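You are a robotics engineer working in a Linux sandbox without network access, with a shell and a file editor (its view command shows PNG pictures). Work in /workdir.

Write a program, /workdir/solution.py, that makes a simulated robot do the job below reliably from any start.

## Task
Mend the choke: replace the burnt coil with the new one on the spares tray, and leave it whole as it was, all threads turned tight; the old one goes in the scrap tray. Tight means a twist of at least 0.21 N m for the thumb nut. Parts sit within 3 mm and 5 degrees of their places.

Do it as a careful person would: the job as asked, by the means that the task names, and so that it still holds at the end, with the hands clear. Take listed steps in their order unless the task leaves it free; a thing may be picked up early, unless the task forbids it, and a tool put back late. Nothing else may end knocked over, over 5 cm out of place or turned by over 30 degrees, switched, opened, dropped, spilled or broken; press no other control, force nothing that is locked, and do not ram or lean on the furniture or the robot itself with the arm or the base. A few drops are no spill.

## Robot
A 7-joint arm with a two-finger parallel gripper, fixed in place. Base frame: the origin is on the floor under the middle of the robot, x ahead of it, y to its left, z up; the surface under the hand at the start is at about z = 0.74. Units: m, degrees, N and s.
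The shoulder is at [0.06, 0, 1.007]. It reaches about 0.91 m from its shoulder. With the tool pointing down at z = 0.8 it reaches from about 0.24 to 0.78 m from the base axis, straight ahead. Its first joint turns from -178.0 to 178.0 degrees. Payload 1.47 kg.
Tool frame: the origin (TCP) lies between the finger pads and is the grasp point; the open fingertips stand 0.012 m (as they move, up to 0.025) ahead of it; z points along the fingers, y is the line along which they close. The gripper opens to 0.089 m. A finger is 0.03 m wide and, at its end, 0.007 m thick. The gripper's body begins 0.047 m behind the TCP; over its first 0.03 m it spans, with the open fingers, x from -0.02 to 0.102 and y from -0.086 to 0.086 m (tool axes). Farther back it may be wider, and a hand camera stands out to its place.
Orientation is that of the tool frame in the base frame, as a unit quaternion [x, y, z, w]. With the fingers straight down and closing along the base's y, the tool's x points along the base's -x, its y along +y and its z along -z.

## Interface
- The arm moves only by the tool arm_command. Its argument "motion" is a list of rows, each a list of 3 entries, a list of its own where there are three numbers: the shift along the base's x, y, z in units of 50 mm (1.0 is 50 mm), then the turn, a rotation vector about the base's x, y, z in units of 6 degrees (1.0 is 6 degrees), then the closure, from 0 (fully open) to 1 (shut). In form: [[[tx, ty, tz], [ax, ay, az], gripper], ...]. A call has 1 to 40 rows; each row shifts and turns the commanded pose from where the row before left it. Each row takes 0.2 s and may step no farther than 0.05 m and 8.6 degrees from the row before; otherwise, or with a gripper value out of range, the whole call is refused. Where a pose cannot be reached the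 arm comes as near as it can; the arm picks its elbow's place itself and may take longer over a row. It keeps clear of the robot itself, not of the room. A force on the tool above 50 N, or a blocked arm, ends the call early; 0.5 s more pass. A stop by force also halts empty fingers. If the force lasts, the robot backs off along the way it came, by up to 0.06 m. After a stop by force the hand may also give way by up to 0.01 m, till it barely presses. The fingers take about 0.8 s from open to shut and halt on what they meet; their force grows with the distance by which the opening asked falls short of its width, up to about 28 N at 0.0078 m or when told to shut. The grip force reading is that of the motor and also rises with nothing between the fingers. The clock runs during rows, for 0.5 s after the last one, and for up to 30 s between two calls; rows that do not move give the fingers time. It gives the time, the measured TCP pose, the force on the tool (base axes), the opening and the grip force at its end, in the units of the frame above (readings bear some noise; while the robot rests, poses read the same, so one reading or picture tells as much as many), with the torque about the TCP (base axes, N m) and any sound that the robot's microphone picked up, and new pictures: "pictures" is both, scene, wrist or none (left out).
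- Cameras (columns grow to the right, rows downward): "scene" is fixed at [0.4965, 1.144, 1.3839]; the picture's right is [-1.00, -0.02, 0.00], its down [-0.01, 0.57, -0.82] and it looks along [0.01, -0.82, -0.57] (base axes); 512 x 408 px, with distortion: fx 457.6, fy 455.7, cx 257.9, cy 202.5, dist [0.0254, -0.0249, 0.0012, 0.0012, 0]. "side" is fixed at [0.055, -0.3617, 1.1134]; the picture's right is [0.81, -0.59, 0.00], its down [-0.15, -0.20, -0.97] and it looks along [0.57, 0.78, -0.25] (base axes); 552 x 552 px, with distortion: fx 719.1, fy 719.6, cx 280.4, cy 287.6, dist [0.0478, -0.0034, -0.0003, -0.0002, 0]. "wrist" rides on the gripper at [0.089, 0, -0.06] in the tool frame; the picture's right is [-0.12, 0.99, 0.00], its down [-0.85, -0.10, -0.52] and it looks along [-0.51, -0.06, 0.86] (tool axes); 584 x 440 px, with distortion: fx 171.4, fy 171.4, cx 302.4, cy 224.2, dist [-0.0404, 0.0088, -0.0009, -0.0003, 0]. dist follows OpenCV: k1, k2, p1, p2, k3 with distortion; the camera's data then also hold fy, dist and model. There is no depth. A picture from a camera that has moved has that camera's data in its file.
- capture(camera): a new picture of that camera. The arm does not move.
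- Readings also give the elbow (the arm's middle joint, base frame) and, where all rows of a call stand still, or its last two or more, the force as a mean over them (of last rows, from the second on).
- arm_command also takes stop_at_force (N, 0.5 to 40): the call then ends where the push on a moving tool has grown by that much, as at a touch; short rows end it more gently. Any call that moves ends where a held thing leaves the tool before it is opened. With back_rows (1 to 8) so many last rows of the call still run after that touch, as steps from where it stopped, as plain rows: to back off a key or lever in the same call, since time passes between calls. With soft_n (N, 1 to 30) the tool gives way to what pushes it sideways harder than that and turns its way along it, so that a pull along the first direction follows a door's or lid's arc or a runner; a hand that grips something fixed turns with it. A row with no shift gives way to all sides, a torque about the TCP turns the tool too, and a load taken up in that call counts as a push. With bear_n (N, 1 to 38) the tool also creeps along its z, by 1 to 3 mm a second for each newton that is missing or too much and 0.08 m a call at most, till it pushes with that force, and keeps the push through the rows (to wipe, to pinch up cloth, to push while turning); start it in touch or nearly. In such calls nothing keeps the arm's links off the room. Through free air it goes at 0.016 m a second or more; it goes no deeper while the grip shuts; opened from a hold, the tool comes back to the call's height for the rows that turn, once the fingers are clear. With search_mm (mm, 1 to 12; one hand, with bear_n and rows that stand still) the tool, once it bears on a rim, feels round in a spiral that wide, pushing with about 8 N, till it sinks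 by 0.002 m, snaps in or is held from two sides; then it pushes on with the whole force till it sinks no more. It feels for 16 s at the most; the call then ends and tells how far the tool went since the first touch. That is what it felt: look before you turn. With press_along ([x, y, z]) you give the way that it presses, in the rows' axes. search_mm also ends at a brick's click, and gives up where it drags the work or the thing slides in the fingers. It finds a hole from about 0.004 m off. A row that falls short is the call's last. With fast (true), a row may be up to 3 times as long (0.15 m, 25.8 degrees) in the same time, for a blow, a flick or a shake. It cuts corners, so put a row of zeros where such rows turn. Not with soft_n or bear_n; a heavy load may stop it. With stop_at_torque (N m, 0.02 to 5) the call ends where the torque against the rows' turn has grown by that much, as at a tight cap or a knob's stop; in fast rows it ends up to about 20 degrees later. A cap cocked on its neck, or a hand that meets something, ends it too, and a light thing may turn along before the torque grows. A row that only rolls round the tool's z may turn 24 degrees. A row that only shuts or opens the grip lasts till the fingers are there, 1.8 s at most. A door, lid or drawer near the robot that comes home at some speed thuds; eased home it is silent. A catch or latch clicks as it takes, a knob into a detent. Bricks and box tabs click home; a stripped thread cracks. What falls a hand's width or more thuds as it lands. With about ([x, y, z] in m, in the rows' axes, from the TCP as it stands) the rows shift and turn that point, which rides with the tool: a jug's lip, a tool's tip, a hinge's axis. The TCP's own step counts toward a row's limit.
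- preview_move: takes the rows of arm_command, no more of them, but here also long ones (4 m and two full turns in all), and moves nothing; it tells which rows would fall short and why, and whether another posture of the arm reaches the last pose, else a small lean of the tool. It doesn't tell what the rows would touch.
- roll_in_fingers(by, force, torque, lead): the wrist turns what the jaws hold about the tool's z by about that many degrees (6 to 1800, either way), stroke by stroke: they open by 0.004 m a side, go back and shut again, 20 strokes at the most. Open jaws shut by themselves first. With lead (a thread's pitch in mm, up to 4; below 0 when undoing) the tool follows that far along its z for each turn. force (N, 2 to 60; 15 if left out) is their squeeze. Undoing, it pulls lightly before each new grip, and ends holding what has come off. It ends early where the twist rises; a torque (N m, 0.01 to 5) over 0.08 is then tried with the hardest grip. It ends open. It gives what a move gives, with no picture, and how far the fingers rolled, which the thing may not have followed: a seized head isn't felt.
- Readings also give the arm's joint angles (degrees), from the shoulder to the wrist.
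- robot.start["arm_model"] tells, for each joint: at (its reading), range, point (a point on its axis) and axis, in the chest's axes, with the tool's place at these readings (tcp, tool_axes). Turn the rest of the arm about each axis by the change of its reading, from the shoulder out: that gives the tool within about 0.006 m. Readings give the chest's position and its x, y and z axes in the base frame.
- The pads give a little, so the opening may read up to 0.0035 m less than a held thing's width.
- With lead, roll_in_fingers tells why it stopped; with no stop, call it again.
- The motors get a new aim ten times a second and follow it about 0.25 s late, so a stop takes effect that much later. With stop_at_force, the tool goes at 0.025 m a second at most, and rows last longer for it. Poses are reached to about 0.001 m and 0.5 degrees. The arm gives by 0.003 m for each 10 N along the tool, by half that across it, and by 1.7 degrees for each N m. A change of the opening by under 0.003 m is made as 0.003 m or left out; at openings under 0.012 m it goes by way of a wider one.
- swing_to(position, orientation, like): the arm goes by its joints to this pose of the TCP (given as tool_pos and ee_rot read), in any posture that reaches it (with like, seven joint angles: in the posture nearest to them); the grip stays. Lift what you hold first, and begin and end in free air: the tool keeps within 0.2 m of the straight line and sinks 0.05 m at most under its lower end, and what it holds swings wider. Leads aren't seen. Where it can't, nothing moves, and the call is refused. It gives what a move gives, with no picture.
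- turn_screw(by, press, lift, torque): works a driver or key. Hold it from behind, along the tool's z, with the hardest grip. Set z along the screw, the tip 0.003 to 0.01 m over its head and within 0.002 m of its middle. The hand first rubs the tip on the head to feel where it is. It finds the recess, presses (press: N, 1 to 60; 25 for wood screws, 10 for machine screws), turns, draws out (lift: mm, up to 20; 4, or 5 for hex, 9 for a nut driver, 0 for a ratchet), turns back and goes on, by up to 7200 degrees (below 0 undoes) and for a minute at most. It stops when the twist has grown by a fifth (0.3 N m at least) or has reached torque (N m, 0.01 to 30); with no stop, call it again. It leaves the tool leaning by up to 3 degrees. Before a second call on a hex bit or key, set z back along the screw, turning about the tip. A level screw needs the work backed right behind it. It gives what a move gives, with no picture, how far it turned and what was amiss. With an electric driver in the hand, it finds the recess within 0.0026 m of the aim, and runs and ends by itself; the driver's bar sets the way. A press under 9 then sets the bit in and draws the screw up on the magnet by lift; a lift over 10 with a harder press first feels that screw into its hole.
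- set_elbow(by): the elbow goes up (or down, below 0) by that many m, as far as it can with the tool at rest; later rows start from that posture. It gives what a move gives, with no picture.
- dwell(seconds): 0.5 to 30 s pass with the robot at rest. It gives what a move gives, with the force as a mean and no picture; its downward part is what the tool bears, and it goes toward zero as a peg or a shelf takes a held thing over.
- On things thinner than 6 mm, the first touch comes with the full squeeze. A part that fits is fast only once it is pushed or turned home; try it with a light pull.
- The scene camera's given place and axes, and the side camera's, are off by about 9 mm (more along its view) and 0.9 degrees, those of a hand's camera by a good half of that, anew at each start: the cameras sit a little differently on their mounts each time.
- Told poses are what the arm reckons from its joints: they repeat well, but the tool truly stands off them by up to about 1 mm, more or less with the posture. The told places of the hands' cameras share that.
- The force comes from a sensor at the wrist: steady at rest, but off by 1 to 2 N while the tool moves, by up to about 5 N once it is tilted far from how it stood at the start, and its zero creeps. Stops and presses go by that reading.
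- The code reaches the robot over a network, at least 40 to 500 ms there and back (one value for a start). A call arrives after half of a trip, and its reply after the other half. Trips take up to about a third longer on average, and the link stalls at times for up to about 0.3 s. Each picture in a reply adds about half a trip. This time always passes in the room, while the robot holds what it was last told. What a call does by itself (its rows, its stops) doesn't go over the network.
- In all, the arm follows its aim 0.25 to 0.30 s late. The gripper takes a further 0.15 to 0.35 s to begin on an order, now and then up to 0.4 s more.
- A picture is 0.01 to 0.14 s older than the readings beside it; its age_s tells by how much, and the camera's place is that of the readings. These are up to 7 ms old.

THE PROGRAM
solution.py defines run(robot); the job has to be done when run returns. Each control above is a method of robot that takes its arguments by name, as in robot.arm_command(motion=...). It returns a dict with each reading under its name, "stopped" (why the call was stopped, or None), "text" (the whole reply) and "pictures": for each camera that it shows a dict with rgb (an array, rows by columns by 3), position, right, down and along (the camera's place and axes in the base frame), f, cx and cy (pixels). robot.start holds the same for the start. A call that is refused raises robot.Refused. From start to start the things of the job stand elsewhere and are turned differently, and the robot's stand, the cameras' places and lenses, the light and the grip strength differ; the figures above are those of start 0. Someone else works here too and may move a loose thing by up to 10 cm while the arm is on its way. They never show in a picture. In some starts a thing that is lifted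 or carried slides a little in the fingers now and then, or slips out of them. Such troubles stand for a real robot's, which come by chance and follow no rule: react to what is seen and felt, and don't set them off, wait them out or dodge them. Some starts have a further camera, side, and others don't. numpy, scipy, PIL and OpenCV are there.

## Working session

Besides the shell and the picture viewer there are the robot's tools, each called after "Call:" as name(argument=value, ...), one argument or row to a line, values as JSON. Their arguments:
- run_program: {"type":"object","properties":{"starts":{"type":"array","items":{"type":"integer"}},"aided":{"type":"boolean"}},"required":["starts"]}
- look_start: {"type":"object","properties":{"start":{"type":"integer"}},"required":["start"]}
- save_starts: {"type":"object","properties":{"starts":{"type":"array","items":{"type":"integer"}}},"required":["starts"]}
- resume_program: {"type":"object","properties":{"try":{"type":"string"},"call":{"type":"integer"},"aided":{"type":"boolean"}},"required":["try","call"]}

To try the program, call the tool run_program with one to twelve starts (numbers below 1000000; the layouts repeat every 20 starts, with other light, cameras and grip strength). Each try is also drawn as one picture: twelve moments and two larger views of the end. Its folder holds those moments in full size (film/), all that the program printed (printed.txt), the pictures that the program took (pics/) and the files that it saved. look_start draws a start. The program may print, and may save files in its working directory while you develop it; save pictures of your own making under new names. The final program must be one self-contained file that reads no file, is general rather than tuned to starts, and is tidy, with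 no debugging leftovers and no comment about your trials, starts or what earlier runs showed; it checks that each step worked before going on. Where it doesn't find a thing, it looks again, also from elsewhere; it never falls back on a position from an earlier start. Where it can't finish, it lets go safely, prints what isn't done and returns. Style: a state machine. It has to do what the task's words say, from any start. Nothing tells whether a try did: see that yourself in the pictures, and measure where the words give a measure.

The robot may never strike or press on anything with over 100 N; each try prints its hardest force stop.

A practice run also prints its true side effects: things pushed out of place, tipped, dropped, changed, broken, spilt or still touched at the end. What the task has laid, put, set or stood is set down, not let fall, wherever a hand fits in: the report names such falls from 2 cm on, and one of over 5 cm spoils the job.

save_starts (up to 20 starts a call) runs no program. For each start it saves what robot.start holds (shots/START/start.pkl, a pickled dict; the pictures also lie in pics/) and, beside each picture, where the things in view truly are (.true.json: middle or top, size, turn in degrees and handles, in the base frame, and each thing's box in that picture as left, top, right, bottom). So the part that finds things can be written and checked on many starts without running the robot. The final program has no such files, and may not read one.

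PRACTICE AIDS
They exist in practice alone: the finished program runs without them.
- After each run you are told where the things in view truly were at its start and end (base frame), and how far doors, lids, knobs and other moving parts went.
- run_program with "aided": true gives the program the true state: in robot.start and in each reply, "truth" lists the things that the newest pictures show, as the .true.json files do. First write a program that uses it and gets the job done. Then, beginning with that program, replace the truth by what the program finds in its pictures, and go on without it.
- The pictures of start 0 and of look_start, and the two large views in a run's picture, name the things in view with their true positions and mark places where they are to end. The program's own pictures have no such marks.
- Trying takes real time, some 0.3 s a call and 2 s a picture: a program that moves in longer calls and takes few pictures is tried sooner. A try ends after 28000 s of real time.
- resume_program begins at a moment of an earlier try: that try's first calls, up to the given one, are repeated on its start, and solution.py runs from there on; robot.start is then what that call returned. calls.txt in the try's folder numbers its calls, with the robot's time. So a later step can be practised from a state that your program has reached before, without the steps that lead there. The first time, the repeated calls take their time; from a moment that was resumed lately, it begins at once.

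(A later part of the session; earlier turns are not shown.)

Call:
run_program(
  starts=[1,3,5,6,7,9,12,14,15,17,18,19],
  aided=true,
)

```text
start 1: the program ran to its end; ended at 62 s after 31 calls; force stops 0; side effects: none; picture: runs/012_start1/film.png
truly, at the start (base frame, m): choke core middle [0.453, 0.541, 0.793], turned -156.0 degrees; coil middle [0.417, 0.762, 0.763], turned 136.0 degrees; coil middle [0.419, 0.526, 0.791], turned -156.0 degrees; yoke bar middle [0.454, 0.541, 0.83], turned -156.0 degrees; thumb nut middle [0.488, 0.557, 0.848], turned -156.0 degrees; thumb nut middle [0.419, 0.526, 0.848], turned -156.0 degrees; burnt coil middle [0.488, 0.557, 0.791], turned -156.0 degrees; scrap tray top [0.359, 0.345, 0.737], turned -165.0 degrees; scrap tray middle [0.359, 0.345, 0.747], turned -165.0 degrees; leaflet middle [0.675, 0.299, 0.87], turned -98.0 degrees
truly, at the end (base frame, m): choke core middle [0.453, 0.541, 0.793], turned -156.0 degrees; coil middle [0.417, 0.762, 0.763], turned 136.0 degrees; coil middle [0.419, 0.526, 0.791], turned -156.0 degrees; yoke bar middle [0.454, 0.541, 0.83], turned -156.0 degrees; thumb nut middle [0.488, 0.557, 0.848], turned -156.0 degrees; thumb nut middle [0.419, 0.526, 0.848], turned -156.0 degrees; burnt coil middle [0.488, 0.557, 0.791], turned -156.0 degrees; scrap tray top [0.359, 0.345, 0.737], turned -165.0 degrees; spares tray middle [0.414, 0.778, 0.738], turned -90.0 degrees; scrap tray middle [0.359, 0.345, 0.747], turned -165.0 degrees
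0.0 j7 -2.0 F[0.2, -0.1, -0.2] M[-0.01, 0.02, 0.02] w0.0888 g0.0 
  #2 picture 1
  #3 t9.2 arm12  p[0.3416, 0.3893, 1.0805] h54.4 t30.1,0.3 j7 -8.7 F[0.2, -0.2, -0.1] M[0.01, 0.02, 0.02] w0.0888 g0.1 
  #4 picture 2
  #5 t12.3 arm9  p[0.1521, 0.4705, 1.0798] h78.6 t29.9,0.1 j7 -13.1 F[0.3, -0.1, 0.1] M[-0.02, 0.04, 0.03] w0.0888 g0.1 
  #6 picture 3
  #7 t16.4 arm13  p[0.4295, 0.509, 0.963] h53.9 t-0.3,-0.5 j7 6.4 F[0.0, 0.1, 0.0] M[-0.01, 0.0, 0.0] w0.0888 g0.1 
  #8 picture 4
  #9 t22.7 arm25  p[0.4869, 0.546, 0.8993] h-170.9 t0.3,0.1 j7 -126.2 F[0.1, -0.1, -0.2] M[0.01, 0.02, 0.0] w0.0888 g0.0 
  #10 picture 5
  #11 t27.3 arm17  p[0.459, 0.5074, 0.8971] h99.0 t-0.2,-0.0 j7 -38.0 F[0.0, 0.0, 0.0] M[-0.02, -0.01, 0.01] w0.0888 g0.1 
  #12 picture 6
  #13 t32.2 arm18  p[0.4189, 0.5357, 0.8985] h8.9 t0.0,-0.2 j7 50.8 F[-0.1, 0.0, 0.0] M[-0.01, -0.01, 0.0] w0.0888 g0.0 
  #14 picture 7
  #15 t37.0 arm17  p[0.4473, 0.5762, 0.8978] h-81.0 t0.2,0.3 j7 135.4 F[0.0, 0.0, -0.1] M[0.0, 0.01, 0.01] w0.0888 g0.0 
  #16 picture 8
  #17 t42.2 arm20  p[0.4525, 0.5398, 0.8986] h23.9 t0.1,-0.1 j7 34.1 F[-0.2, -0.1, 0.0] M[0.02, -0.03, 0.0] w0.018 g0.1 
  #18 picture 9
  #19 t44.6 arm3 {'stop_at_force': 5} p[0.4528, 0.5405, 0.8734] h24.0 t-0.1,-0.0 j7 34.1 F[-0.3, 0.1, -0.1] M[-0.02, -0.04, 0.0] w0.018 g0.0 
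  #20 t46.1 arm3  p[0.4528, 0.5405, 0.8734] h24.0 t-0.1,-0.0 j7 34.2 F[-0.18, 0.02, -0.14] M[-0.02, -0.01, 0.01] w0.018 g0.1 
  #21 picture 10
  #22 t50.2 arm27 {'stop_at_force': 3} p[0.4531, 0.541, 0.8655] h24.0 t-0.1,-0.0 j7 34.2 F[-0.1, -0.3, 0.4] M[0.04, -0.01, 0.01] w0.018 g0.1 stopped in row 15: the force on the tool changed by as much as was ask
  #23 t51.7 arm3  p[0.4531, 0.541, 0.8655] h24.0 t-0.1,-0.0 j7 34.2 F[0.0, -0.17, -0.01] M[0.02, 0.0, 0.0] w0.018 g0.1 
  #24 picture 11
TOUCH 0.000500000000000056 [ 0.   -0.17 -0.01]
  #25 t53.9 arm4  p[0.4531, 0.5415, 0.933] h24.0 t-0.1,-0.0 j7 33.6 F[-0.1, 0.0, -0.1] M[-0.01, -0.01, 0.0] w0.018 g0.1 
tilt 45 0.6289129595156263
  #26 t58.7 arm15  p[0.3832, 0.6887, 0.893] h65.0 t45.1,0.1 j7 24.8 F[0.0, 0.1, -0.2] M[0.0, 0.0, 0.01] w0.0888 g0.1 
  #27 picture 12
[55.2, 41.7, 8.4, 91.1, -31.3, 2.9, 24.8] [0.1871, 0.196, 1.191] [ 0.0001 -0.0009  0.    ]
  #28 t61.2 arm6  p[0.3896, 0.7336, 0.8328] h46.0 t44.7,-0.1 j7 50.8 F[0.2, -0.2, -0.5] M[0.03, -0.02, 0.03] w0.0888 g0.1 
  #29 picture 13
[77.0, 57.3, -16.3, 72.3, -25.8, 11.7, 50.8] [0.1359, 0.2641, 1.123] [ 0.0004  0.0004 -0.0002]
  #30 picture 14
every row is in reach

start 3: the program ran to its end; ended at 61 s after 31 calls; force stops 0; side effects: none; picture: runs/012_start3/film.png
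truly, at the start (base frame, m): choke core middle [0.657, -0.032, 0.796], turned -111.0 degrees; coil middle [0.67, 0.0, 0.794], turned -111.0 degrees; coil middle [0.872, 0.109, 0.769], turned -133.0 degrees; yoke bar middle [0.657, -0.032, 0.83], turned -111.0 degrees; thumb nut middle [0.67, 0.0, 0.846], turned -111.0 degrees; thumb nut middle [0.645, -0.063, 0.846], turned -111.0 degrees; burnt coil middle [0.645, -0.064, 0.794], turned -111.0 degrees; scrap tray top [0.35, -0.37, 0.746], turned -131.0 degrees; scrap tray middle [0.35, -0.37, 0.757], turned -131.0 degrees; leaflet middle [0.706, -0.282, 0.875], turned -133.0 degrees
truly, at the end (base frame, m): choke core middle [0.657, -0.032, 0.796], turned -111.0 degrees; coil middle [0.67, 0.0, 0.794], turned -111.0 degrees; coil middle [0.872, 0.109, 0.769], turned -133.0 degrees; yoke bar middle [0.657, -0.032, 0.83], turned -111.0 degrees; thumb nut middle [0.67, 0.0, 0.846], turned -111.0 degrees; thumb nut middle [0.645, -0.063, 0.846], turned -111.0 degrees; burnt coil middle [0.645, -0.064, 0.794], turned -111.0 degrees; scrap tray top [0.35, -0.37, 0.746], turned -131.0 degrees; spares tray middle [0.876, 0.087, 0.747], turned -155.0 degrees; leaflet middle [0.706, -0.282, 0.875], turned -133.0 degrees
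.02, -0.01, -0.02] w0.0888 g0.0 
  #2 picture 1
  #3 t9.9 arm12  p[0.5396, -0.0244, 1.0809] h-2.9 t29.9,0.1 j7 -20.0 F[0.0, -0.2, 0.2] M[0.01, 0.01, 0.0] w0.0888 g0.0 
  #4 picture 2
  #5 t12.6 arm9  p[0.5049, 0.179, 1.0798] h21.9 t30.0,-0.2 j7 -25.5 F[0.0, -0.1, 0.3] M[-0.01, 0.01, 0.0] w0.0888 g0.1 
  #6 picture 3
  #7 t15.7 arm11  p[0.6182, -0.0308, 0.9717] h-2.9 t-0.1,-0.3 j7 12.9 F[0.0, 0.0, 0.1] M[0.0, 0.01, -0.01] w0.0888 g0.1 
  #8 picture 4
  #9 t21.6 arm25  p[0.6796, -0.0584, 0.9078] h131.8 t0.1,0.2 j7 -112.7 F[0.1, 0.1, 0.0] M[-0.01, 0.01, 0.0] w0.0888 g0.1 
  #10 picture 5
  #11 t25.9 arm17  p[0.6318, -0.0553, 0.9061] h41.8 t-0.1,0.2 j7 -27.2 F[-0.1, -0.1, 0.1] M[0.03, -0.02, 0.0] w0.0888 g0.1 
  #12 picture 6
  #13 t30.4 arm18  p[0.6331, -0.0053, 0.9073] h-47.9 t-0.2,-0.3 j7 60.2 F[-0.1, 0.0, -0.3] M[0.0, -0.01, -0.01] w0.0888 g0.0 
  #14 picture 7
  #15 t34.6 arm17  p[0.6829, -0.0079, 0.9075] h-138.2 t0.3,-0.0 j7 145.7 F[-0.1, 0.1, 0.1] M[-0.01, -0.02, 0.01] w0.0888 g0.0 
  #16 picture 8
  #17 t43.8 arm37  p[0.6582, -0.0324, 0.9068] h69.0 t0.1,0.3 j7 -49.6 F[-0.3, -0.2, 0.2] M[0.03, -0.04, 0.0] w0.0176 g0.0 
  #18 picture 9
  #19 t46.1 arm4 {'stop_at_force': 5} p[0.657, -0.0323, 0.8715] h69.0 t-0.3,-0.2 j7 -47.9 F[-0.2, 0.2, 0.0] M[-0.04, -0.03, 0.0] w0.0176 g0.1 
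  #20 t47.4 arm3  p[0.6571, -0.0325, 0.8717] h69.0 t-0.3,-0.2 j7 -48.0 F[-0.29, -0.07, -0.02] M[0.0, -0.05, 0.0] w0.0176 g0.0 
  #21 picture 10
  #22 t51.3 arm26 {'stop_at_force': 3} p[0.6573, -0.0319, 0.864] h69.0 t-0.3,-0.2 j7 -47.7 F[0.0, -0.1, 0.6] M[0.02, 0.0, 0.0] w0.0176 g0.0 stopped in row 15: the force on the tool changed by as much as was ask
  #23 t52.6 arm3  p[0.6574, -0.032, 0.864] h69.0 t-0.3,-0.2 j7 -47.7 F[-0.05, -0.09, 0.42] M[0.02, -0.01, -0.01] w0.0176 g0.1 
  #24 picture 11
TOUCH 3.6363756572566075e-07 [-0.05 -0.09  0.42]
  #25 t54.3 arm4  p[0.657, -0.032, 0.9421] h69.1 t0.4,-0.2 j7 -51.3 F[0.2, 0.2, 0.1] M[-0.02, 0.04, 0.0] w0.0176 g0.1 
tilt 45 0.6309495374441579
  #26 t58.1 arm16  p[0.7919, 0.0975, 0.899] h7.5 t44.6,0.1 j7 43.8 F[0.0, 0.2, 0.1] M[-0.04, 0.01, -0.04] w0.0888 g0.1 
  #27 picture 12
[-12.6, 39.4, 19.4, 93.9, -56.2, 6.3, 43.8] [0.2829, -0.032, 1.202] [-0.0008 -0.0009  0.    ]
  #28 t60.8 arm9  p[0.8441, 0.0804, 0.8386] h46.9 t45.3,-0.2 j7 -39.2 F[-0.1, -0.1, 0.0] M[-0.01, 0.0, 0.0] w0.0888 g0.0 
  #29 picture 13
[-34.6, 79.1, 66.1, 65.7, -41.3, 33.5, -39.2] [0.3271, -0.1259, 1.0421] [-0.0006  0.0007 -0.0004]
  #30 picture 14
every row is in reach

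start 5: the program ran to its end; ended at 59 s after 31 calls; force stops 0; side effects: none; picture: runs/012_start5/film.png
truly, at the start (base frame, m): choke core middle [0.497, 0.228, 0.791], turned -105.0 degrees; coil middle [0.507, 0.262, 0.789], turned -105.0 degrees; coil middle [0.526, 0.626, 0.763], turned 44.0 degrees; yoke bar middle [0.497, 0.228, 0.827], turned -105.0 degrees; thumb nut middle [0.507, 0.262, 0.843], turned -105.0 degrees; thumb nut middle [0.488, 0.193, 0.843], turned -105.0 degrees; burnt coil middle [0.488, 0.193, 0.789], turned -105.0 degrees; scrap tray top [0.574, 0.04, 0.739], turned -87.0 degrees; scrap tray middle [0.574, 0.04, 0.749], turned -87.0 degrees
truly, at the end (base frame, m): choke core middle [0.497, 0.228, 0.791], turned -105.0 degrees; coil middle [0.507, 0.262, 0.789], turned -105.0 degrees; coil middle [0.526, 0.626, 0.763], turned 44.0 degrees; yoke bar middle [0.497, 0.228, 0.827], turned -105.0 degrees; thumb nut middle [0.507, 0.262, 0.843], turned -105.0 degrees; thumb nut middle [0.488, 0.193, 0.843], turned -105.0 degrees; burnt coil middle [0.488, 0.193, 0.789], turned -105.0 degrees; spares tray middle [0.509, 0.625, 0.739], turned -86.0 degrees
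 -1.2 F[-0.2, 0.1, 0.0] M[-0.01, -0.03, 0.0] w0.0888 g0.0 
  #2 picture 1
  #3 t10.2 arm12  p[0.4848, 0.2223, 1.0803] h27.6 t29.7,-0.1 j7 -8.5 F[-0.3, 0.2, -0.2] M[-0.02, -0.05, -0.03] w0.0888 g0.1 
  #4 picture 2
  #5 t12.9 arm9  p[0.3518, 0.3815, 1.0803] h52.5 t30.0,-0.1 j7 -13.0 F[-0.1, 0.2, -0.3] M[-0.01, -0.04, -0.02] w0.0888 g0.1 
  #6 picture 3
  #7 t15.8 arm10  p[0.4617, 0.2092, 0.9648] h27.9 t-0.0,-0.4 j7 -1.6 F[-0.5, 0.3, 0.1] M[-0.05, -0.08, 0.0] w0.0888 g0.1 
  #8 picture 4
  #9 t21.8 arm25  p[0.5306, 0.2181, 0.9001] h162.6 t0.1,0.1 j7 -132.9 F[-0.6, 0.4, 0.3] M[-0.05, -0.1, 0.0] w0.0888 g0.0 
  #10 picture 5
  #11 t26.1 arm17  p[0.4869, 0.1945, 0.9] h72.3 t0.2,0.1 j7 -46.6 F[-0.4, 0.3, 0.3] M[-0.03, -0.07, 0.0] w0.0888 g0.1 
  #12 picture 6
  #13 t30.6 arm18  p[0.4635, 0.2381, 0.9] h-17.5 t-0.1,0.0 j7 49.1 F[-0.3, 0.1, 0.2] M[0.0, -0.05, 0.0] w0.0888 g0.0 
  #14 picture 7
  #15 t35.0 arm17  p[0.5069, 0.2618, 0.9002] h-107.5 t0.0,0.2 j7 139.6 F[-0.5, 0.2, 0.4] M[-0.03, -0.08, -0.01] w0.0888 g0.1 
  #16 picture 8
  #17 t42.5 arm33  p[0.4974, 0.2273, 0.9004] h75.2 t0.1,0.1 j7 -44.4 F[-0.3, 0.4, 0.4] M[-0.05, -0.05, -0.01] w0.018 g0.0 
  #18 picture 9
  #19 t44.7 arm4 {'stop_at_force': 5} p[0.4977, 0.2285, 0.8691] h75.1 t-0.3,-0.4 j7 -42.0 F[-0.2, 0.0, 0.3] M[0.01, -0.05, 0.0] w0.018 g0.0 
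  #20 t46.0 arm3  p[0.4975, 0.2283, 0.8691] h75.1 t-0.3,-0.4 j7 -42.0 F[-0.35, -0.02, 0.4] M[0.0, -0.07, 0.0] w0.018 g0.1 
  #21 picture 10
  #22 t50.0 arm26 {'stop_at_force': 3} p[0.4974, 0.2282, 0.861] h74.6 t0.1,-0.1 j7 -41.1 F[-0.4, 0.0, 0.9] M[0.0, -0.03, 0.0] w0.018 g0.1 stopped in row 15: the force on the tool changed by as much as was ask
  #23 t51.3 arm3  p[0.4975, 0.2282, 0.861] h74.6 t0.1,-0.1 j7 -41.1 F[-0.28, 0.02, 0.56] M[-0.01, -0.04, 0.0] w0.018 g0.0 
  #24 picture 11
TOUCH 0.0 [-0.28  0.02  0.56]
  #25 t53.0 arm4  p[0.4966, 0.2284, 0.9355] h75.2 t0.1,0.1 j7 -44.8 F[-0.2, 0.1, 0.1] M[-0.02, -0.04, -0.02] w0.018 g0.0 
tilt 20 0.6260104513398361
  #26 t56.7 arm15  p[0.4786, 0.5625, 0.8925] h53.2 t20.0,-0.0 j7 12.2 F[-0.1, 0.3, -0.1] M[-0.01, -0.03, -0.01] w0.0888 g0.2 
  #27 picture 12
[35.8, 38.0, 22.7, 85.5, -20.8, 40.0, 12.2] [0.2259, 0.1439, 1.2081] [ 0.0004  0.0007 -0.0005]
  #28 t58.6 arm5  p[0.4971, 0.5977, 0.8336] h44.1 t19.8,-0.2 j7 23.4 F[-0.2, -0.1, 0.0] M[0.02, -0.05, -0.02] w0.0888 g0.1 
  #29 picture 13
[43.6, 50.4, 16.2, 72.7, -23.4, 40.2, 23.4] [0.2372, 0.188, 1.1552] [-0.0001 -0.0005  0.0006]
  #30 picture 14
every row is in reach

start 6: the program ran to its end; ended at 62 s after 31 calls; force stops 0; side effects: none; picture: runs/012_start6/film.png
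truly, at the start (base frame, m): choke core middle [0.723, 0.028, 0.798], turned 171.0 degrees; coil middle [0.758, 0.023, 0.796], turned 171.0 degrees; coil middle [0.866, 0.178, 0.769], turned -130.0 degrees; yoke bar middle [0.723, 0.028, 0.833], turned 171.0 degrees; thumb nut middle [0.758, 0.023, 0.85], turned 171.0 degrees; thumb nut middle [0.688, 0.034, 0.85], turned 171.0 degrees; burnt coil middle [0.688, 0.034, 0.796], turned 171.0 degrees; scrap tray top [0.448, -0.239, 0.745], turned -149.0 degrees
truly, at the end (base frame, m): choke core middle [0.723, 0.028, 0.798], turned 171.0 degrees; coil middle [0.758, 0.023, 0.796], turned 171.0 degrees; coil middle [0.866, 0.178, 0.769], turned -130.0 degrees; yoke bar middle [0.723, 0.028, 0.833], turned 171.0 degrees; thumb nut middle [0.758, 0.023, 0.85], turned 171.0 degrees; thumb nut middle [0.688, 0.034, 0.85], turned 171.0 degrees; burnt coil middle [0.688, 0.034, 0.796], turned 171.0 degrees; scrap tray top [0.448, -0.239, 0.745], turned -149.0 degrees; spares tray middle [0.859, 0.171, 0.746], turned -89.0 degrees; leaflet middle [0.812, -0.303, 0.881], turned -124.0 degrees
6.9 F[0.1, 0.1, -0.1] M[-0.02, 0.0, -0.02] w0.0889 g0.2 
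  #2 picture 1
  #3 t10.2 arm12  p[0.5393, 0.0205, 1.0796] h2.2 t30.2,0.1 j7 10.5 F[0.1, -0.1, -0.2] M[0.01, 0.02, -0.01] w0.0889 g0.1 
  #4 picture 2
  #5 t13.3 arm9  p[0.4856, 0.2196, 1.081] h27.3 t30.0,-0.1 j7 5.5 F[0.0, -0.1, 0.0] M[0.01, 0.0, 0.01] w0.0889 g0.0 
  #6 picture 3
  #7 t16.9 arm12  p[0.683, 0.0265, 0.9703] h2.5 t0.0,0.0 j7 -7.3 F[0.2, -0.2, -0.5] M[0.01, 0.04, -0.02] w0.0889 g0.0 
  #8 picture 4
  #9 t23.0 arm25  p[0.75, 0.0044, 0.9064] h137.4 t0.1,-0.1 j7 -136.9 F[0.0, 0.1, -0.2] M[-0.02, 0.0, -0.01] w0.0889 g0.0 
  #10 picture 5
  #11 t27.5 arm17  p[0.6984, 0.0021, 0.9062] h47.5 t0.2,0.2 j7 -53.3 F[0.4, -0.3, 0.0] M[0.03, 0.05, -0.02] w0.0889 g0.1 
  #12 picture 6
  #13 t32.2 arm18  p[0.6969, 0.0517, 0.9061] h-42.8 t-0.2,-0.2 j7 35.8 F[0.0, -0.1, 0.1] M[0.01, 0.0, -0.01] w0.0889 g0.1 
  #14 picture 7
  #15 t36.7 arm17  p[0.7463, 0.0535, 0.9062] h-132.4 t0.2,0.1 j7 124.2 F[-0.1, -0.3, -0.1] M[0.04, -0.01, 0.0] w0.0889 g0.1 
  #16 picture 8
  #17 t42.4 arm23  p[0.7234, 0.0285, 0.906] h-8.7 t0.0,0.1 j7 2.4 F[0.0, -0.1, -0.1] M[0.0, 0.02, -0.02] w0.0178 g0.1 
  #18 picture 9
  #19 t44.9 arm4 {'stop_at_force': 5} p[0.7225, 0.0283, 0.8746] h-9.3 t-0.1,0.1 j7 2.4 F[0.3, -0.2, 0.6] M[0.03, 0.04, -0.01] w0.0178 g0.0 
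  #20 t46.3 arm3  p[0.7227, 0.0279, 0.8751] h-9.3 t0.0,0.1 j7 2.4 F[0.14, -0.09, -0.01] M[-0.01, 0.03, -0.01] w0.0178 g0.1 
  #21 picture 10
  #22 t50.6 arm26 {'stop_at_force': 3} p[0.723, 0.0274, 0.8672] h-9.3 t0.0,0.1 j7 1.6 F[-0.2, 0.1, 0.5] M[-0.02, 0.02, -0.02] w0.0178 g0.0 stopped in row 16: the force on the tool changed by as much as was ask
  #23 t52.0 arm3  p[0.7231, 0.0274, 0.8672] h-9.3 t0.0,0.1 j7 1.6 F[0.08, 0.03, 0.1] M[-0.06, 0.03, -0.02] w0.0178 g0.1 
  #24 picture 11
TOUCH 0.00020009090916606187 [0.08 0.03 0.1 ]
  #25 t54.0 arm4  p[0.7232, 0.0283, 0.9412] h-8.8 t-0.0,-0.3 j7 2.6 F[0.4, -0.3, -0.4] M[0.03, 0.07, 0.0] w0.0178 g0.0 
tilt 45 0.6339655525345743
  #26 t57.7 arm15  p[0.7879, 0.1603, 0.8991] h12.3 t44.8,0.3 j7 -20.9 F[-0.2, -0.2, 0.0] M[0.03, -0.02, -0.03] w0.0889 g0.1 
  #27 picture 12
[21.1, 38.1, -7.2, 95.9, 26.0, 1.6, -20.9] [0.2689, 0.0742, 1.2048] [ 0.     -0.0004  0.0001]
  #28 t60.8 arm9  p[0.8411, 0.1473, 0.8393] h50.3 t45.1,-0.3 j7 -68.2 F[-0.1, -0.1, -0.1] M[0.02, 0.0, -0.03] w0.0889 g0.0 
  #29 picture 13
[-11.9, 61.5, 30.0, 65.7, 19.0, 28.5, -68.2] [0.3391, -0.0318, 1.1071] [ 0.0008 -0.0001  0.0003]
  #30 picture 14
every row is in reach

start 7: the program ran to its end; ended at 52 s after 31 calls; force stops 0; side effects: none; picture: runs/012_start7/film.png
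truly, at the start (base frame, m): choke core middle [0.335, -0.414, 0.791], turned -126.0 degrees; coil middle [0.687, -0.376, 0.761], turned 126.0 degrees; coil middle [0.313, -0.445, 0.789], turned -126.0 degrees; yoke bar middle [0.335, -0.414, 0.829], turned -126.0 degrees; thumb nut middle [0.357, -0.384, 0.846], turned -126.0 degrees; thumb nut middle [0.313, -0.445, 0.846], turned -126.0 degrees; burnt coil middle [0.357, -0.384, 0.789], turned -126.0 degrees; scrap tray top [0.067, -0.435, 0.735], turned 170.0 degrees; leaflet middle [0.362, -0.626, 0.866], turned -169.0 degrees; spares tray middle [0.696, -0.358, 0.736], turned -124.0 degrees
truly, at the end (base frame, m): choke core middle [0.335, -0.414, 0.791], turned -126.0 degrees; coil middle [0.687, -0.376, 0.761], turned 126.0 degrees; coil middle [0.313, -0.445, 0.789], turned -126.0 degrees; yoke bar middle [0.335, -0.414, 0.829], turned -126.0 degrees; thumb nut middle [0.357, -0.384, 0.846], turned -126.0 degrees; thumb nut middle [0.313, -0.445, 0.846], turned -126.0 degrees; burnt coil middle [0.357, -0.384, 0.789], turned -126.0 degrees; scrap tray top [0.067, -0.435, 0.735], turned 170.0 degrees; spares tray middle [0.696, -0.358, 0.736], turned -124.0 degrees; leaflet middle [0.362, -0.626, 0.866], turned -169.0 degrees
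1.5 F[0.5, 0.8, 0.5] M[-0.07, 0.07, -0.04] w0.0888 g0.0 
  #2 picture 1
  #3 t8.7 arm12  p[0.3261, -0.4, 1.0803] h-56.2 t29.8,0.2 j7 5.2 F[0.3, 0.4, 0.3] M[-0.04, 0.06, -0.03] w0.0888 g0.0 
  #4 picture 2
  #5 t11.2 arm9  p[0.4692, -0.2503, 1.0809] h-31.6 t30.0,-0.3 j7 1.1 F[0.0, 0.1, 0.1] M[-0.01, 0.01, 0.02] w0.0888 g0.1 
  #6 picture 3
  #7 t13.8 arm10  p[0.3129, -0.3813, 0.9616] h-56.3 t0.2,0.1 j7 0.5 F[0.0, -0.3, 0.3] M[0.05, 0.0, 0.0] w0.0888 g0.1 
  #8 picture 4
  #9 t19.5 arm25  p[0.3293, -0.4476, 0.8972] h78.4 t0.1,-0.2 j7 -139.6 F[0.1, 0.0, -0.1] M[0.0, 0.01, 0.0] w0.0888 g0.1 
  #10 picture 5
  #11 t23.6 arm17  p[0.3007, -0.4067, 0.8966] h-11.2 t-0.3,0.3 j7 -49.6 F[0.1, 0.2, 0.0] M[-0.02, 0.02, 0.01] w0.0888 g0.1 
  #12 picture 6
  #13 t28.1 arm19  p[0.342, -0.3801, 0.8977] h-101.2 t0.1,0.2 j7 45.9 F[0.1, 0.1, -0.1] M[-0.01, 0.02, 0.0] w0.0888 g0.2 
  #14 picture 7
  #15 t32.2 arm17  p[0.369, -0.4207, 0.8973] h168.3 t0.2,-0.4 j7 133.0 F[0.2, 0.2, 0.1] M[-0.03, 0.03, 0.01] w0.0888 g0.2 
  #16 picture 8
  #17 t35.6 arm14  p[0.3347, -0.413, 0.8976] h-125.7 t-0.4,0.2 j7 66.1 F[0.1, 0.1, -0.1] M[-0.01, 0.03, 0.01] w0.0182 g0.1 
  #18 picture 9
  #19 t37.4 arm3 {'stop_at_force': 5} p[0.3352, -0.4141, 0.8704] h-125.9 t0.1,0.1 j7 65.6 F[0.0, 0.1, -0.1] M[-0.01, 0.01, 0.0] w0.0182 g0.1 
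  #20 t38.6 arm3  p[0.3353, -0.4142, 0.8708] h-125.9 t0.1,0.1 j7 65.6 F[0.04, 0.06, 0.03] M[-0.01, 0.02, 0.0] w0.0182 g0.1 
  #21 picture 10
  #22 t42.0 arm26 {'stop_at_force': 3} p[0.3358, -0.4146, 0.8639] h-125.9 t0.1,0.1 j7 65.3 F[0.3, 0.2, 0.7] M[-0.01, 0.05, 0.01] w0.0182 g0.1 stopped in row 14: the force on the tool changed by as much as was ask
  #23 t43.2 arm3  p[0.3359, -0.4146, 0.8639] h-125.9 t0.1,0.1 j7 65.4 F[0.31, 0.16, 0.37] M[-0.01, 0.04, 0.0] w0.0182 g0.1 
  #24 picture 11
TOUCH 0.0009000909091660958 [0.31 0.16 0.37]
  #25 t44.8 arm4  p[0.3343, -0.4131, 0.9318] h-126.4 t0.2,-0.2 j7 67.8 F[0.1, 0.2, 0.0] M[-0.03, 0.02, 0.01] w0.0182 g0.0 
tilt 10 0.616791711655747
  #26 t49.6 arm21  p[0.6182, -0.3347, 0.8916] h-30.7 t9.9,0.0 j7 -0.7 F[0.0, 0.4, 0.3] M[-0.05, 0.01, 0.0] w0.0888 g0.0 
  #27 picture 12
[-30.3, 31.8, -0.9, 88.7, 0.7, 49.6, -0.7] [0.2311, -0.101, 1.228] [-0.0002  0.0002  0.0006]
  #28 t51.7 arm7  p[0.6638, -0.3442, 0.8301] h-53.8 t9.7,-0.2 j7 24.9 F[0.4, 0.0, 0.0] M[0.0, 0.07, -0.01] w0.0888 g0.1 
  #29 picture 13
[-23.8, 46.6, -7.0, 74.6, 1.3, 50.3, 24.9] [0.2852, -0.106, 1.171] [ 0.0003 -0.0006 -0.0009]
  #30 picture 14
every row is in reach

start 9: the program ran to its end; ended at 64 s after 31 calls; force stops 0; side effects: none; picture: runs/012_start9/film.png
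truly, at the start (base frame, m): choke core middle [0.297, 0.47, 0.798], turned -54.0 degrees; coil middle [0.275, 0.5, 0.796], turned -54.0 degrees; coil middle [-0.01, 0.653, 0.768], turned 118.0 degrees; yoke bar middle [0.297, 0.47, 0.834], turned -54.0 degrees; thumb nut middle [0.275, 0.5, 0.852], turned -54.0 degrees; thumb nut middle [0.318, 0.441, 0.852], turned -54.0 degrees; burnt coil middle [0.318, 0.44, 0.796], turned -54.0 degrees; scrap tray top [0.49, 0.248, 0.744], turned -36.0 degrees; scrap tray middle [0.49, 0.248, 0.754], turned -36.0 degrees; leaflet middle [0.502, 0.663, 0.863], turned -39.0 degrees
truly, at the end (base frame, m): choke core middle [0.297, 0.47, 0.798], turned -54.0 degrees; coil middle [0.275, 0.5, 0.796], turned -54.0 degrees; coil middle [-0.01, 0.653, 0.768], turned 118.0 degrees; yoke bar middle [0.297, 0.47, 0.834], turned -54.0 degrees; thumb nut middle [0.275, 0.5, 0.852], turned -54.0 degrees; thumb nut middle [0.318, 0.441, 0.852], turned -54.0 degrees; burnt coil middle [0.318, 0.44, 0.796], turned -54.0 degrees; scrap tray top [0.49, 0.248, 0.744], turned -36.0 degrees; spares tray middle [-0.025, 0.671, 0.744], turned -44.0 degrees
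, -1.2, 0.2] M[0.14, -0.03, 0.06] w0.0888 g0.0 
  #2 picture 1
  #3 t9.4 arm12  p[0.276, 0.4281, 1.08] h63.5 t30.3,0.1 j7 -10.9 F[0.2, -0.7, 0.3] M[0.07, 0.03, 0.02] w0.0888 g0.0 
  #4 picture 2
  #5 t12.5 arm9  p[0.0749, 0.48, 1.0799] h88.1 t30.0,-0.0 j7 -14.2 F[0.0, -0.2, 0.2] M[0.03, 0.0, -0.01] w0.0888 g0.0 
  #6 picture 3
  #7 t15.8 arm10  p[0.2795, 0.434, 0.969] h63.3 t-0.3,-0.0 j7 1.2 F[0.0, -0.5, 0.0] M[0.08, 0.01, 0.0] w0.0888 g0.1 
  #8 picture 4
  #9 t22.0 arm25  p[0.3293, 0.4804, 0.9045] h-161.9 t0.0,-0.2 j7 -126.8 F[0.2, 0.0, 0.2] M[0.02, 0.03, 0.0] w0.0888 g0.0 
  #10 picture 5
  #11 t26.7 arm17  p[0.3088, 0.4372, 0.9041] h108.6 t0.1,0.3 j7 -43.7 F[0.0, -0.2, 0.0] M[0.04, 0.01, -0.01] w0.0888 g0.0 
  #12 picture 6
  #13 t31.7 arm19  p[0.2647, 0.4588, 0.9042] h18.2 t0.1,-0.3 j7 50.9 F[-0.3, 0.2, -0.2] M[-0.03, -0.04, -0.01] w0.0888 g0.1 
  #14 picture 7
  #15 t36.4 arm17  p[0.2857, 0.5038, 0.9043] h-71.9 t-0.2,0.3 j7 140.3 F[-0.1, -0.2, 0.1] M[0.04, 0.0, -0.01] w0.0888 g0.0 
  #16 picture 8
  #17 t44.8 arm36  p[0.2955, 0.4697, 0.9045] h125.7 t0.2,0.2 j7 -54.1 F[-0.1, 0.1, -0.2] M[0.0, -0.01, 0.01] w0.018 g0.0 
  #18 picture 9
  #19 t47.4 arm3 {'stop_at_force': 5} p[0.2973, 0.4702, 0.8771] h126.3 t-0.1,-0.5 j7 -53.8 F[0.0, 0.1, -0.2] M[-0.01, 0.02, 0.01] w0.018 g0.1 
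  #20 t48.8 arm3  p[0.2972, 0.4701, 0.8771] h126.3 t-0.1,-0.5 j7 -53.9 F[0.06, -0.05, -0.13] M[-0.01, 0.05, 0.0] w0.018 g0.0 
  #21 picture 10
  #22 t53.0 arm26 {'stop_at_force': 3} p[0.2972, 0.4702, 0.8689] h126.3 t-0.1,-0.5 j7 -53.5 F[-0.3, -0.3, 0.6] M[0.02, 0.0, 0.0] w0.018 g0.1 stopped in row 15: the force on the tool changed by as much as was ask
  #23 t54.4 arm3  p[0.2972, 0.4703, 0.8689] h126.3 t-0.1,-0.5 j7 -53.5 F[-0.04, -0.09, 0.35] M[0.03, 0.02, 0.0] w0.018 g0.2 
  #24 picture 11
TOUCH -9.999999999998899e-05 [-0.04 -0.09  0.35]
  #25 t56.4 arm4  p[0.2962, 0.4696, 0.9393] h125.9 t0.4,0.2 j7 -56.2 F[-0.2, 0.2, -0.3] M[-0.03, -0.02, -0.01] w0.018 g0.1 
tilt 0 0.5811964711155225
  #26 t60.1 arm14  p[-0.0012, 0.5734, 0.8976] h96.5 t-0.4,0.2 j7 12.4 F[0.2, -0.3, 0.0] M[0.05, 0.04, 0.01] w0.0884 g0.0 
  #27 picture 12
[65.4, 29.1, 37.4, 95.8, -19.7, 62.2, 12.4] [0.106, 0.1758, 1.243] [ 0.0003 -0.0001 -0.0004]
  #28 t62.5 arm6  p[0.0092, 0.6175, 0.8383] h117.6 t0.1,-0.1 j7 -7.0 F[0.0, -0.1, -0.2] M[0.02, -0.01, 0.0] w0.0884 g0.0 
  #29 picture 13
[67.3, 42.4, 36.7, 86.6, -27.7, 60.1, -7.0] [0.119, 0.2231, 1.1949] [ 0.0004 -0.0002  0.0003]
  #30 picture 14
every row is in reach

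start 12: the program ran to its end; ended at 68 s after 31 calls; force stops 0; side effects: none; picture: runs/012_start12/film.png
truly, at the start (base frame, m): choke core middle [0.319, 0.534, 0.8], turned -8.0 degrees; coil middle [0.285, 0.539, 0.798], turned -8.0 degrees; coil middle [0.118, 0.658, 0.773], turned 17.0 degrees; yoke bar middle [0.319, 0.534, 0.834], turned -8.0 degrees; thumb nut middle [0.285, 0.539, 0.85], turned -8.0 degrees; thumb nut middle [0.353, 0.529, 0.85], turned -8.0 degrees; burnt coil middle [0.353, 0.529, 0.798], turned -8.0 degrees; scrap tray top [0.393, 0.382, 0.749], turned 88.0 degrees; scrap tray middle [0.393, 0.382, 0.758], turned 88.0 degrees; leaflet middle [0.563, 0.667, 0.878], turned -39.0 degrees
truly, at the end (base frame, m): choke core middle [0.319, 0.534, 0.8], turned -8.0 degrees; coil middle [0.285, 0.539, 0.798], turned -8.0 degrees; coil middle [0.118, 0.658, 0.773], turned 17.0 degrees; yoke bar middle [0.319, 0.534, 0.834], turned -8.0 degrees; thumb nut middle [0.285, 0.539, 0.85], turned -8.0 degrees; thumb nut middle [0.353, 0.529, 0.85], turned -8.0 degrees; burnt coil middle [0.353, 0.529, 0.798], turned -8.0 degrees; scrap tray top [0.393, 0.382, 0.749], turned 88.0 degrees; spares tray middle [0.101, 0.657, 0.751], turned -59.0 degrees; scrap tray middle [0.393, 0.382, 0.758], turned 88.0 degrees; leaflet middle [0.563, 0.667, 0.878], turned -39.0 degrees
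 F[-0.6, 0.3, -0.5] M[-0.01, -0.1, -0.04] w0.0889 g0.0 
  #2 picture 1
  #3 t10.1 arm12  p[0.2693, 0.4324, 1.0798] h63.9 t29.7,-0.1 j7 -10.6 F[-0.6, 0.1, -0.6] M[0.03, -0.1, -0.04] w0.0889 g0.1 
  #4 picture 2
  #5 t13.7 arm9  p[0.0667, 0.4794, 1.08] h89.0 t29.8,0.2 j7 -15.6 F[-0.6, 0.2, -0.5] M[0.03, -0.08, -0.03] w0.0889 g0.1 
  #6 picture 3
  #7 t17.9 arm11  p[0.3026, 0.4985, 0.9746] h64.5 t0.0,-0.3 j7 5.6 F[-0.4, -0.2, 0.2] M[0.02, -0.06, 0.0] w0.0889 g0.0 
  #8 picture 4
  #9 t24.7 arm25  p[0.3528, 0.5444, 0.9109] h-161.2 t0.2,-0.1 j7 -120.7 F[0.1, -0.2, 0.3] M[0.03, 0.0, 0.01] w0.0889 g0.0 
  #10 picture 5
  #11 t29.8 arm17  p[0.3295, 0.5007, 0.9091] h109.2 t-0.2,0.1 j7 -37.4 F[0.2, 0.1, 0.1] M[0.0, 0.05, 0.01] w0.0889 g0.0 
  #12 picture 6
  #13 t35.1 arm18  p[0.2871, 0.5237, 0.9097] h19.0 t0.0,0.0 j7 53.4 F[0.3, 0.1, 0.1] M[0.0, 0.05, 0.0] w0.0889 g0.0 
  #14 picture 7
  #15 t40.3 arm17  p[0.3082, 0.5664, 0.9096] h-70.7 t0.2,0.1 j7 138.7 F[0.0, -0.2, 0.1] M[0.02, 0.0, 0.0] w0.0889 g0.0 
  #16 picture 8
  #17 t45.0 arm13  p[0.3192, 0.5344, 0.9106] h-7.9 t-0.0,-0.1 j7 76.7 F[0.1, 0.3, 0.1] M[-0.03, 0.01, 0.0] w0.0179 g0.0 
  #18 picture 9
  #19 t48.1 arm4 {'stop_at_force': 5} p[0.3185, 0.5346, 0.8762] h-8.0 t-0.0,-0.1 j7 77.3 F[-0.1, 0.3, 0.2] M[-0.04, -0.01, 0.0] w0.0179 g0.0 
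  #20 t49.7 arm3  p[0.3185, 0.5347, 0.8765] h-8.0 t-0.0,-0.1 j7 77.2 F[0.08, 0.04, 0.12] M[-0.04, -0.01, 0.0] w0.0179 g0.1 
  #21 picture 10
  #22 t54.5 arm27 {'stop_at_force': 3} p[0.3186, 0.5349, 0.8684] h-8.0 t-0.0,-0.1 j7 77.4 F[-0.1, -0.2, 0.8] M[-0.03, 0.0, -0.01] w0.0179 g0.3 stopped in row 15: the force on the tool changed by as much as was ask
  #23 t56.1 arm3  p[0.3186, 0.535, 0.8684] h-8.0 t-0.0,-0.1 j7 77.4 F[-0.1, -0.03, 0.16] M[0.02, -0.01, -0.01] w0.0179 g0.1 
  #24 picture 11
TOUCH 0.00040002272727734933 [-0.1  -0.03  0.16]
  #25 t58.6 arm4  p[0.3192, 0.5329, 0.9446] h-8.0 t-0.1,-0.1 j7 76.2 F[0.0, 0.0, -0.2] M[0.01, -0.01, -0.01] w0.0179 g0.1 
tilt 0 0.585221500539111
  #26 t62.8 arm16  p[0.1114, 0.5788, 0.9034] h84.9 t-0.1,0.5 j7 11.3 F[0.0, -0.1, 0.2] M[0.02, 0.02, 0.0] w0.0889 g0.1 
  #27 picture 12
[57.8, 28.2, 33.3, 94.6, -17.5, 62.4, 11.3] [0.13, 0.1649, 1.2441] [0.0004 0.0005 0.0004]
  #28 t65.8 arm6  p[0.1295, 0.6197, 0.8431] h106.8 t-0.1,-0.3 j7 -9.4 F[-0.2, -0.1, 0.2] M[0.03, -0.02, 0.0] w0.0889 g0.0 
  #29 picture 13
[58.9, 41.9, 33.4, 84.7, -24.4, 61.0, -9.4] [0.1528, 0.2102, 1.1961] [-0.0002 -0.      0.0001]
  #30 picture 14
every row is in reach

start 14: the program ran to its end; ended at 68 s after 31 calls; force stops 0; side effects: none; picture: runs/012_start14/film.png
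truly, at the start (base frame, m): choke core middle [0.521, 0.433, 0.804], turned -154.0 degrees; coil middle [0.514, 0.647, 0.776], turned -178.0 degrees; coil middle [0.49, 0.418, 0.802], turned -154.0 degrees; yoke bar middle [0.521, 0.433, 0.839], turned -154.0 degrees; thumb nut middle [0.553, 0.449, 0.855], turned -154.0 degrees; thumb nut middle [0.49, 0.418, 0.855], turned -154.0 degrees; burnt coil middle [0.553, 0.449, 0.802], turned -154.0 degrees; scrap tray top [0.5, 0.129, 0.752], turned -109.0 degrees; scrap tray middle [0.5, 0.129, 0.762], turned -109.0 degrees; spares tray middle [0.505, 0.64, 0.753], turned -82.0 degrees
truly, at the end (base frame, m): choke core middle [0.521, 0.433, 0.804], turned -154.0 degrees; coil middle [0.514, 0.647, 0.776], turned -178.0 degrees; coil middle [0.49, 0.418, 0.802], turned -154.0 degrees; yoke bar middle [0.521, 0.433, 0.839], turned -154.0 degrees; thumb nut middle [0.553, 0.449, 0.855], turned -154.0 degrees; thumb nut middle [0.49, 0.418, 0.855], turned -154.0 degrees; burnt coil middle [0.553, 0.449, 0.802], turned -154.0 degrees; scrap tray top [0.5, 0.129, 0.752], turned -109.0 degrees; spares tray middle [0.505, 0.64, 0.753], turned -82.0 degrees; leaflet middle [0.809, 0.366, 0.891], turned -96.0 degrees
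 -0.5 F[-0.4, -0.2, -0.8] M[0.02, -0.12, 0.0] w0.0888 g0.1 
  #2 picture 1
  #3 t10.9 arm12  p[0.409, 0.328, 1.0799] h43.2 t30.0,0.1 j7 -6.9 F[-0.4, -0.1, -0.5] M[0.02, -0.09, -0.03] w0.0888 g0.1 
  #4 picture 2
  #5 t14.2 arm9  p[0.2381, 0.4459, 1.0799] h68.0 t30.1,-0.0 j7 -11.2 F[-0.1, 0.2, -0.2] M[-0.02, -0.04, -0.03] w0.0888 g0.1 
  #6 picture 3
  #7 t18.2 arm12  p[0.4931, 0.4047, 0.9773] h43.2 t0.0,-0.1 j7 4.5 F[0.0, 0.1, -0.2] M[-0.01, 0.0, -0.01] w0.0888 g0.1 
  #8 picture 4
  #9 t24.7 arm25  p[0.5551, 0.4332, 0.9134] h178.1 t0.1,-0.1 j7 -124.4 F[-0.2, 0.1, 0.2] M[-0.01, -0.02, -0.01] w0.0888 g0.1 
  #10 picture 5
  #11 t29.6 arm17  p[0.5197, 0.3983, 0.9129] h88.1 t0.0,0.2 j7 -39.6 F[-0.1, 0.2, 0.0] M[-0.02, -0.01, 0.0] w0.0888 g0.1 
  #12 picture 6
  #13 t34.6 arm18  p[0.4867, 0.433, 0.9131] h-1.9 t-0.1,-0.2 j7 50.1 F[0.0, 0.0, -0.3] M[0.0, 0.0, 0.0] w0.0888 g0.1 
  #14 picture 7
  #15 t39.5 arm17  p[0.5227, 0.468, 0.9134] h-91.8 t0.4,0.2 j7 134.7 F[-0.3, -0.1, 0.1] M[0.01, -0.04, -0.01] w0.0888 g0.1 
  #16 picture 8
  #17 t45.4 arm22  p[0.5201, 0.4324, 0.9138] h26.1 t-0.2,0.1 j7 21.6 F[0.1, 0.0, 0.0] M[0.0, 0.0, 0.0] w0.018 g0.3 
  #18 picture 9
  #19 t48.2 arm4 {'stop_at_force': 5} p[0.5215, 0.4333, 0.8804] h26.1 t-0.2,0.1 j7 22.0 F[-0.2, -0.3, 0.1] M[0.04, -0.04, 0.0] w0.018 g0.0 
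  #20 t49.7 arm3  p[0.5214, 0.4334, 0.8808] h26.1 t-0.2,0.1 j7 22.0 F[-0.13, 0.0, 0.06] M[0.0, 0.01, 0.0] w0.018 g0.1 
  #21 picture 10
  #22 t54.2 arm26 {'stop_at_force': 3} p[0.5216, 0.4335, 0.8733] h26.1 t-0.2,0.1 j7 22.0 F[-0.1, 0.0, 0.9] M[0.0, -0.02, 0.0] w0.018 g0.1 stopped in row 15: the force on the tool changed by as much as was ask
  #23 t55.7 arm3  p[0.5216, 0.4335, 0.8733] h26.1 t-0.2,0.1 j7 22.0 F[-0.17, -0.02, 0.35] M[-0.02, -0.01, 0.0] w0.018 g0.1 
  #24 picture 11
TOUCH 0.00029999999999996696 [-0.17 -0.02  0.35]
  #25 t58.1 arm4  p[0.521, 0.433, 0.9475] h26.1 t0.2,0.1 j7 21.4 F[-0.2, 0.2, 0.1] M[-0.03, -0.04, 0.0] w0.018 g0.0 
tilt 30 0.6257615427133333
  #26 t62.0 arm11  p[0.4692, 0.5821, 0.9079] h55.0 t30.3,-0.2 j7 12.3 F[-0.5, 0.4, -0.4] M[-0.04, -0.1, -0.06] w0.0888 g0.1 
  #27 picture 12
[40.0, 33.7, 17.1, 94.0, -19.0, 24.2, 12.3] [0.2063, 0.1429, 1.223] [0.0012 0.0006 0.0019]
  #28 t66.0 arm9  p[0.5142, 0.6064, 0.8447] h92.1 t29.7,-0.1 j7 -39.6 F[-0.6, 0.4, -0.2] M[-0.05, -0.1, -0.06] w0.0888 g0.1 
  #29 picture 13
[25.2, 58.7, 38.6, 69.0, -15.8, 38.9, -39.6] [0.292, 0.146, 1.1238] [-0.0012 -0.0006 -0.0013]
  #30 picture 14
every row is in reach

start 15: the program ran to its end; ended at 58 s after 31 calls; force stops 0; side effects: none; picture: runs/012_start15/film.png
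truly, at the start (base frame, m): choke core middle [0.355, 0.432, 0.808], turned -114.0 degrees; coil middle [0.444, 0.768, 0.778], turned 51.0 degrees; coil middle [0.341, 0.398, 0.805], turned -114.0 degrees; yoke bar middle [0.355, 0.432, 0.844], turned -114.0 degrees; thumb nut middle [0.37, 0.465, 0.861], turned -114.0 degrees; thumb nut middle [0.341, 0.399, 0.861], turned -114.0 degrees; burnt coil middle [0.37, 0.465, 0.805], turned -114.0 degrees; scrap tray top [0.435, 0.16, 0.754], turned -98.0 degrees; scrap tray middle [0.435, 0.16, 0.764], turned -98.0 degrees; leaflet middle [0.719, 0.374, 0.886], turned -82.0 degrees
truly, at the end (base frame, m): choke core middle [0.355, 0.432, 0.808], turned -114.0 degrees; coil middle [0.444, 0.768, 0.778], turned 51.0 degrees; coil middle [0.341, 0.399, 0.805], turned -114.0 degrees; yoke bar middle [0.355, 0.432, 0.844], turned -114.0 degrees; thumb nut middle [0.37, 0.465, 0.861], turned -114.0 degrees; thumb nut middle [0.341, 0.399, 0.861], turned -114.0 degrees; burnt coil middle [0.37, 0.465, 0.805], turned -114.0 degrees; scrap tray top [0.435, 0.16, 0.754], turned -98.0 degrees; spares tray middle [0.415, 0.772, 0.755], turned -133.0 degrees
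0807] h20.9 t30.1,-0.2 j7 5.5 F[0.0, 0.0, 0.1] M[0.0, 0.01, 0.0] w0.0888 g0.1 
  #2 picture 1
  #3 t9.6 arm12  p[0.3307, 0.3968, 1.0797] h55.1 t29.9,0.4 j7 0.9 F[0.1, -0.1, -0.1] M[0.01, 0.01, 0.02] w0.0888 g0.1 
  #4 picture 2
  #5 t12.3 arm9  p[0.1374, 0.4742, 1.0797] h81.0 t30.0,-0.2 j7 -4.8 F[0.0, -0.1, -0.1] M[0.01, 0.01, 0.01] w0.0888 g0.1 
  #6 picture 3
  #7 t15.3 arm10  p[0.3326, 0.3982, 0.9794] h55.4 t0.1,0.1 j7 0.2 F[0.0, 0.2, 0.0] M[-0.03, -0.01, 0.01] w0.0888 g0.1 
  #8 picture 4
  #9 t21.2 arm25  p[0.3903, 0.4403, 0.9156] h-169.3 t0.1,-0.3 j7 -135.7 F[0.0, 0.0, 0.2] M[0.0, 0.0, 0.0] w0.0888 g0.2 
  #10 picture 5
  #11 t25.6 arm17  p[0.3616, 0.3976, 0.9154] h101.0 t-0.0,0.2 j7 -47.9 F[0.1, -0.1, 0.1] M[0.01, 0.02, -0.01] w0.0888 g0.0 
  #12 picture 6
  #13 t30.3 arm19  p[0.321, 0.4254, 0.915] h10.3 t-0.0,0.3 j7 48.2 F[0.1, 0.0, 0.0] M[-0.01, 0.0, 0.0] w0.0888 g0.0 
  #14 picture 7
  #15 t34.7 arm17  p[0.3483, 0.4653, 0.9152] h-79.1 t-0.2,-0.1 j7 134.1 F[-0.1, 0.0, 0.0] M[-0.01, -0.01, 0.0] w0.0888 g0.0 
  #16 picture 8
  #17 t41.0 arm27  p[0.356, 0.433, 0.9158] h65.9 t-0.0,-0.2 j7 -9.5 F[0.2, 0.1, 0.1] M[-0.02, 0.02, 0.0] w0.0181 g0.2 
  #18 picture 9
  #19 t43.2 arm3 {'stop_at_force': 5} p[0.355, 0.4318, 0.8859] h65.8 t0.1,-0.1 j7 -10.0 F[0.6, -0.1, 0.2] M[0.0, 0.07, 0.01] w0.0181 g0.1 
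  #20 t44.5 arm3  p[0.3547, 0.432, 0.8858] h65.9 t0.1,-0.1 j7 -10.0 F[0.11, 0.07, 0.15] M[-0.01, 0.0, 0.0] w0.0181 g0.0 
  #21 picture 10
  #22 t48.3 arm26 {'stop_at_force': 3} p[0.3546, 0.4321, 0.8783] h65.9 t0.1,-0.1 j7 -10.0 F[-0.1, 0.0, 0.9] M[-0.02, -0.01, 0.0] w0.0181 g0.2 stopped in row 15: the force on the tool changed by as much as was ask
  #23 t49.6 arm3  p[0.3546, 0.4322, 0.8783] h65.9 t0.1,-0.1 j7 -10.0 F[-0.06, 0.02, 0.35] M[-0.02, 0.02, 0.0] w0.0181 g0.0 
  #24 picture 11
TOUCH 0.00030002272727736035 [-0.06  0.02  0.35]
  #25 t51.3 arm4  p[0.3547, 0.4319, 0.95] h65.9 t0.1,-0.1 j7 -10.0 F[0.0, 0.1, -0.1] M[-0.02, 0.0, 0.0] w0.0181 g0.2 
tilt 50 0.633274676261012
  #26 t55.2 arm16  p[0.4082, 0.6962, 0.908] h63.5 t50.1,0.1 j7 1.7 F[0.0, 0.2, 0.0] M[0.0, 0.0, 0.01] w0.0888 g0.0 
  #27 picture 12
[63.2, 42.8, 0.0, 90.4, -2.0, -3.4, 1.7] [0.167, 0.2121, 1.1861] [-0.     -0.0002  0.    ]
  #28 t57.4 arm5  p[0.4188, 0.7375, 0.8479] h50.9 t49.9,-0.1 j7 20.2 F[0.0, -0.1, -0.1] M[0.01, 0.0, 0.01] w0.0888 g0.0 
  #29 picture 13
[80.9, 60.6, -23.6, 72.9, 6.9, 1.9, 20.2] [0.1251, 0.272, 1.1091] [-0.      0.0006 -0.0001]
  #30 picture 14
every row is in reach

start 17: the program ran to its end; ended at 73 s after 32 calls; force stops 0; side effects: none; picture: runs/012_start17/film.png
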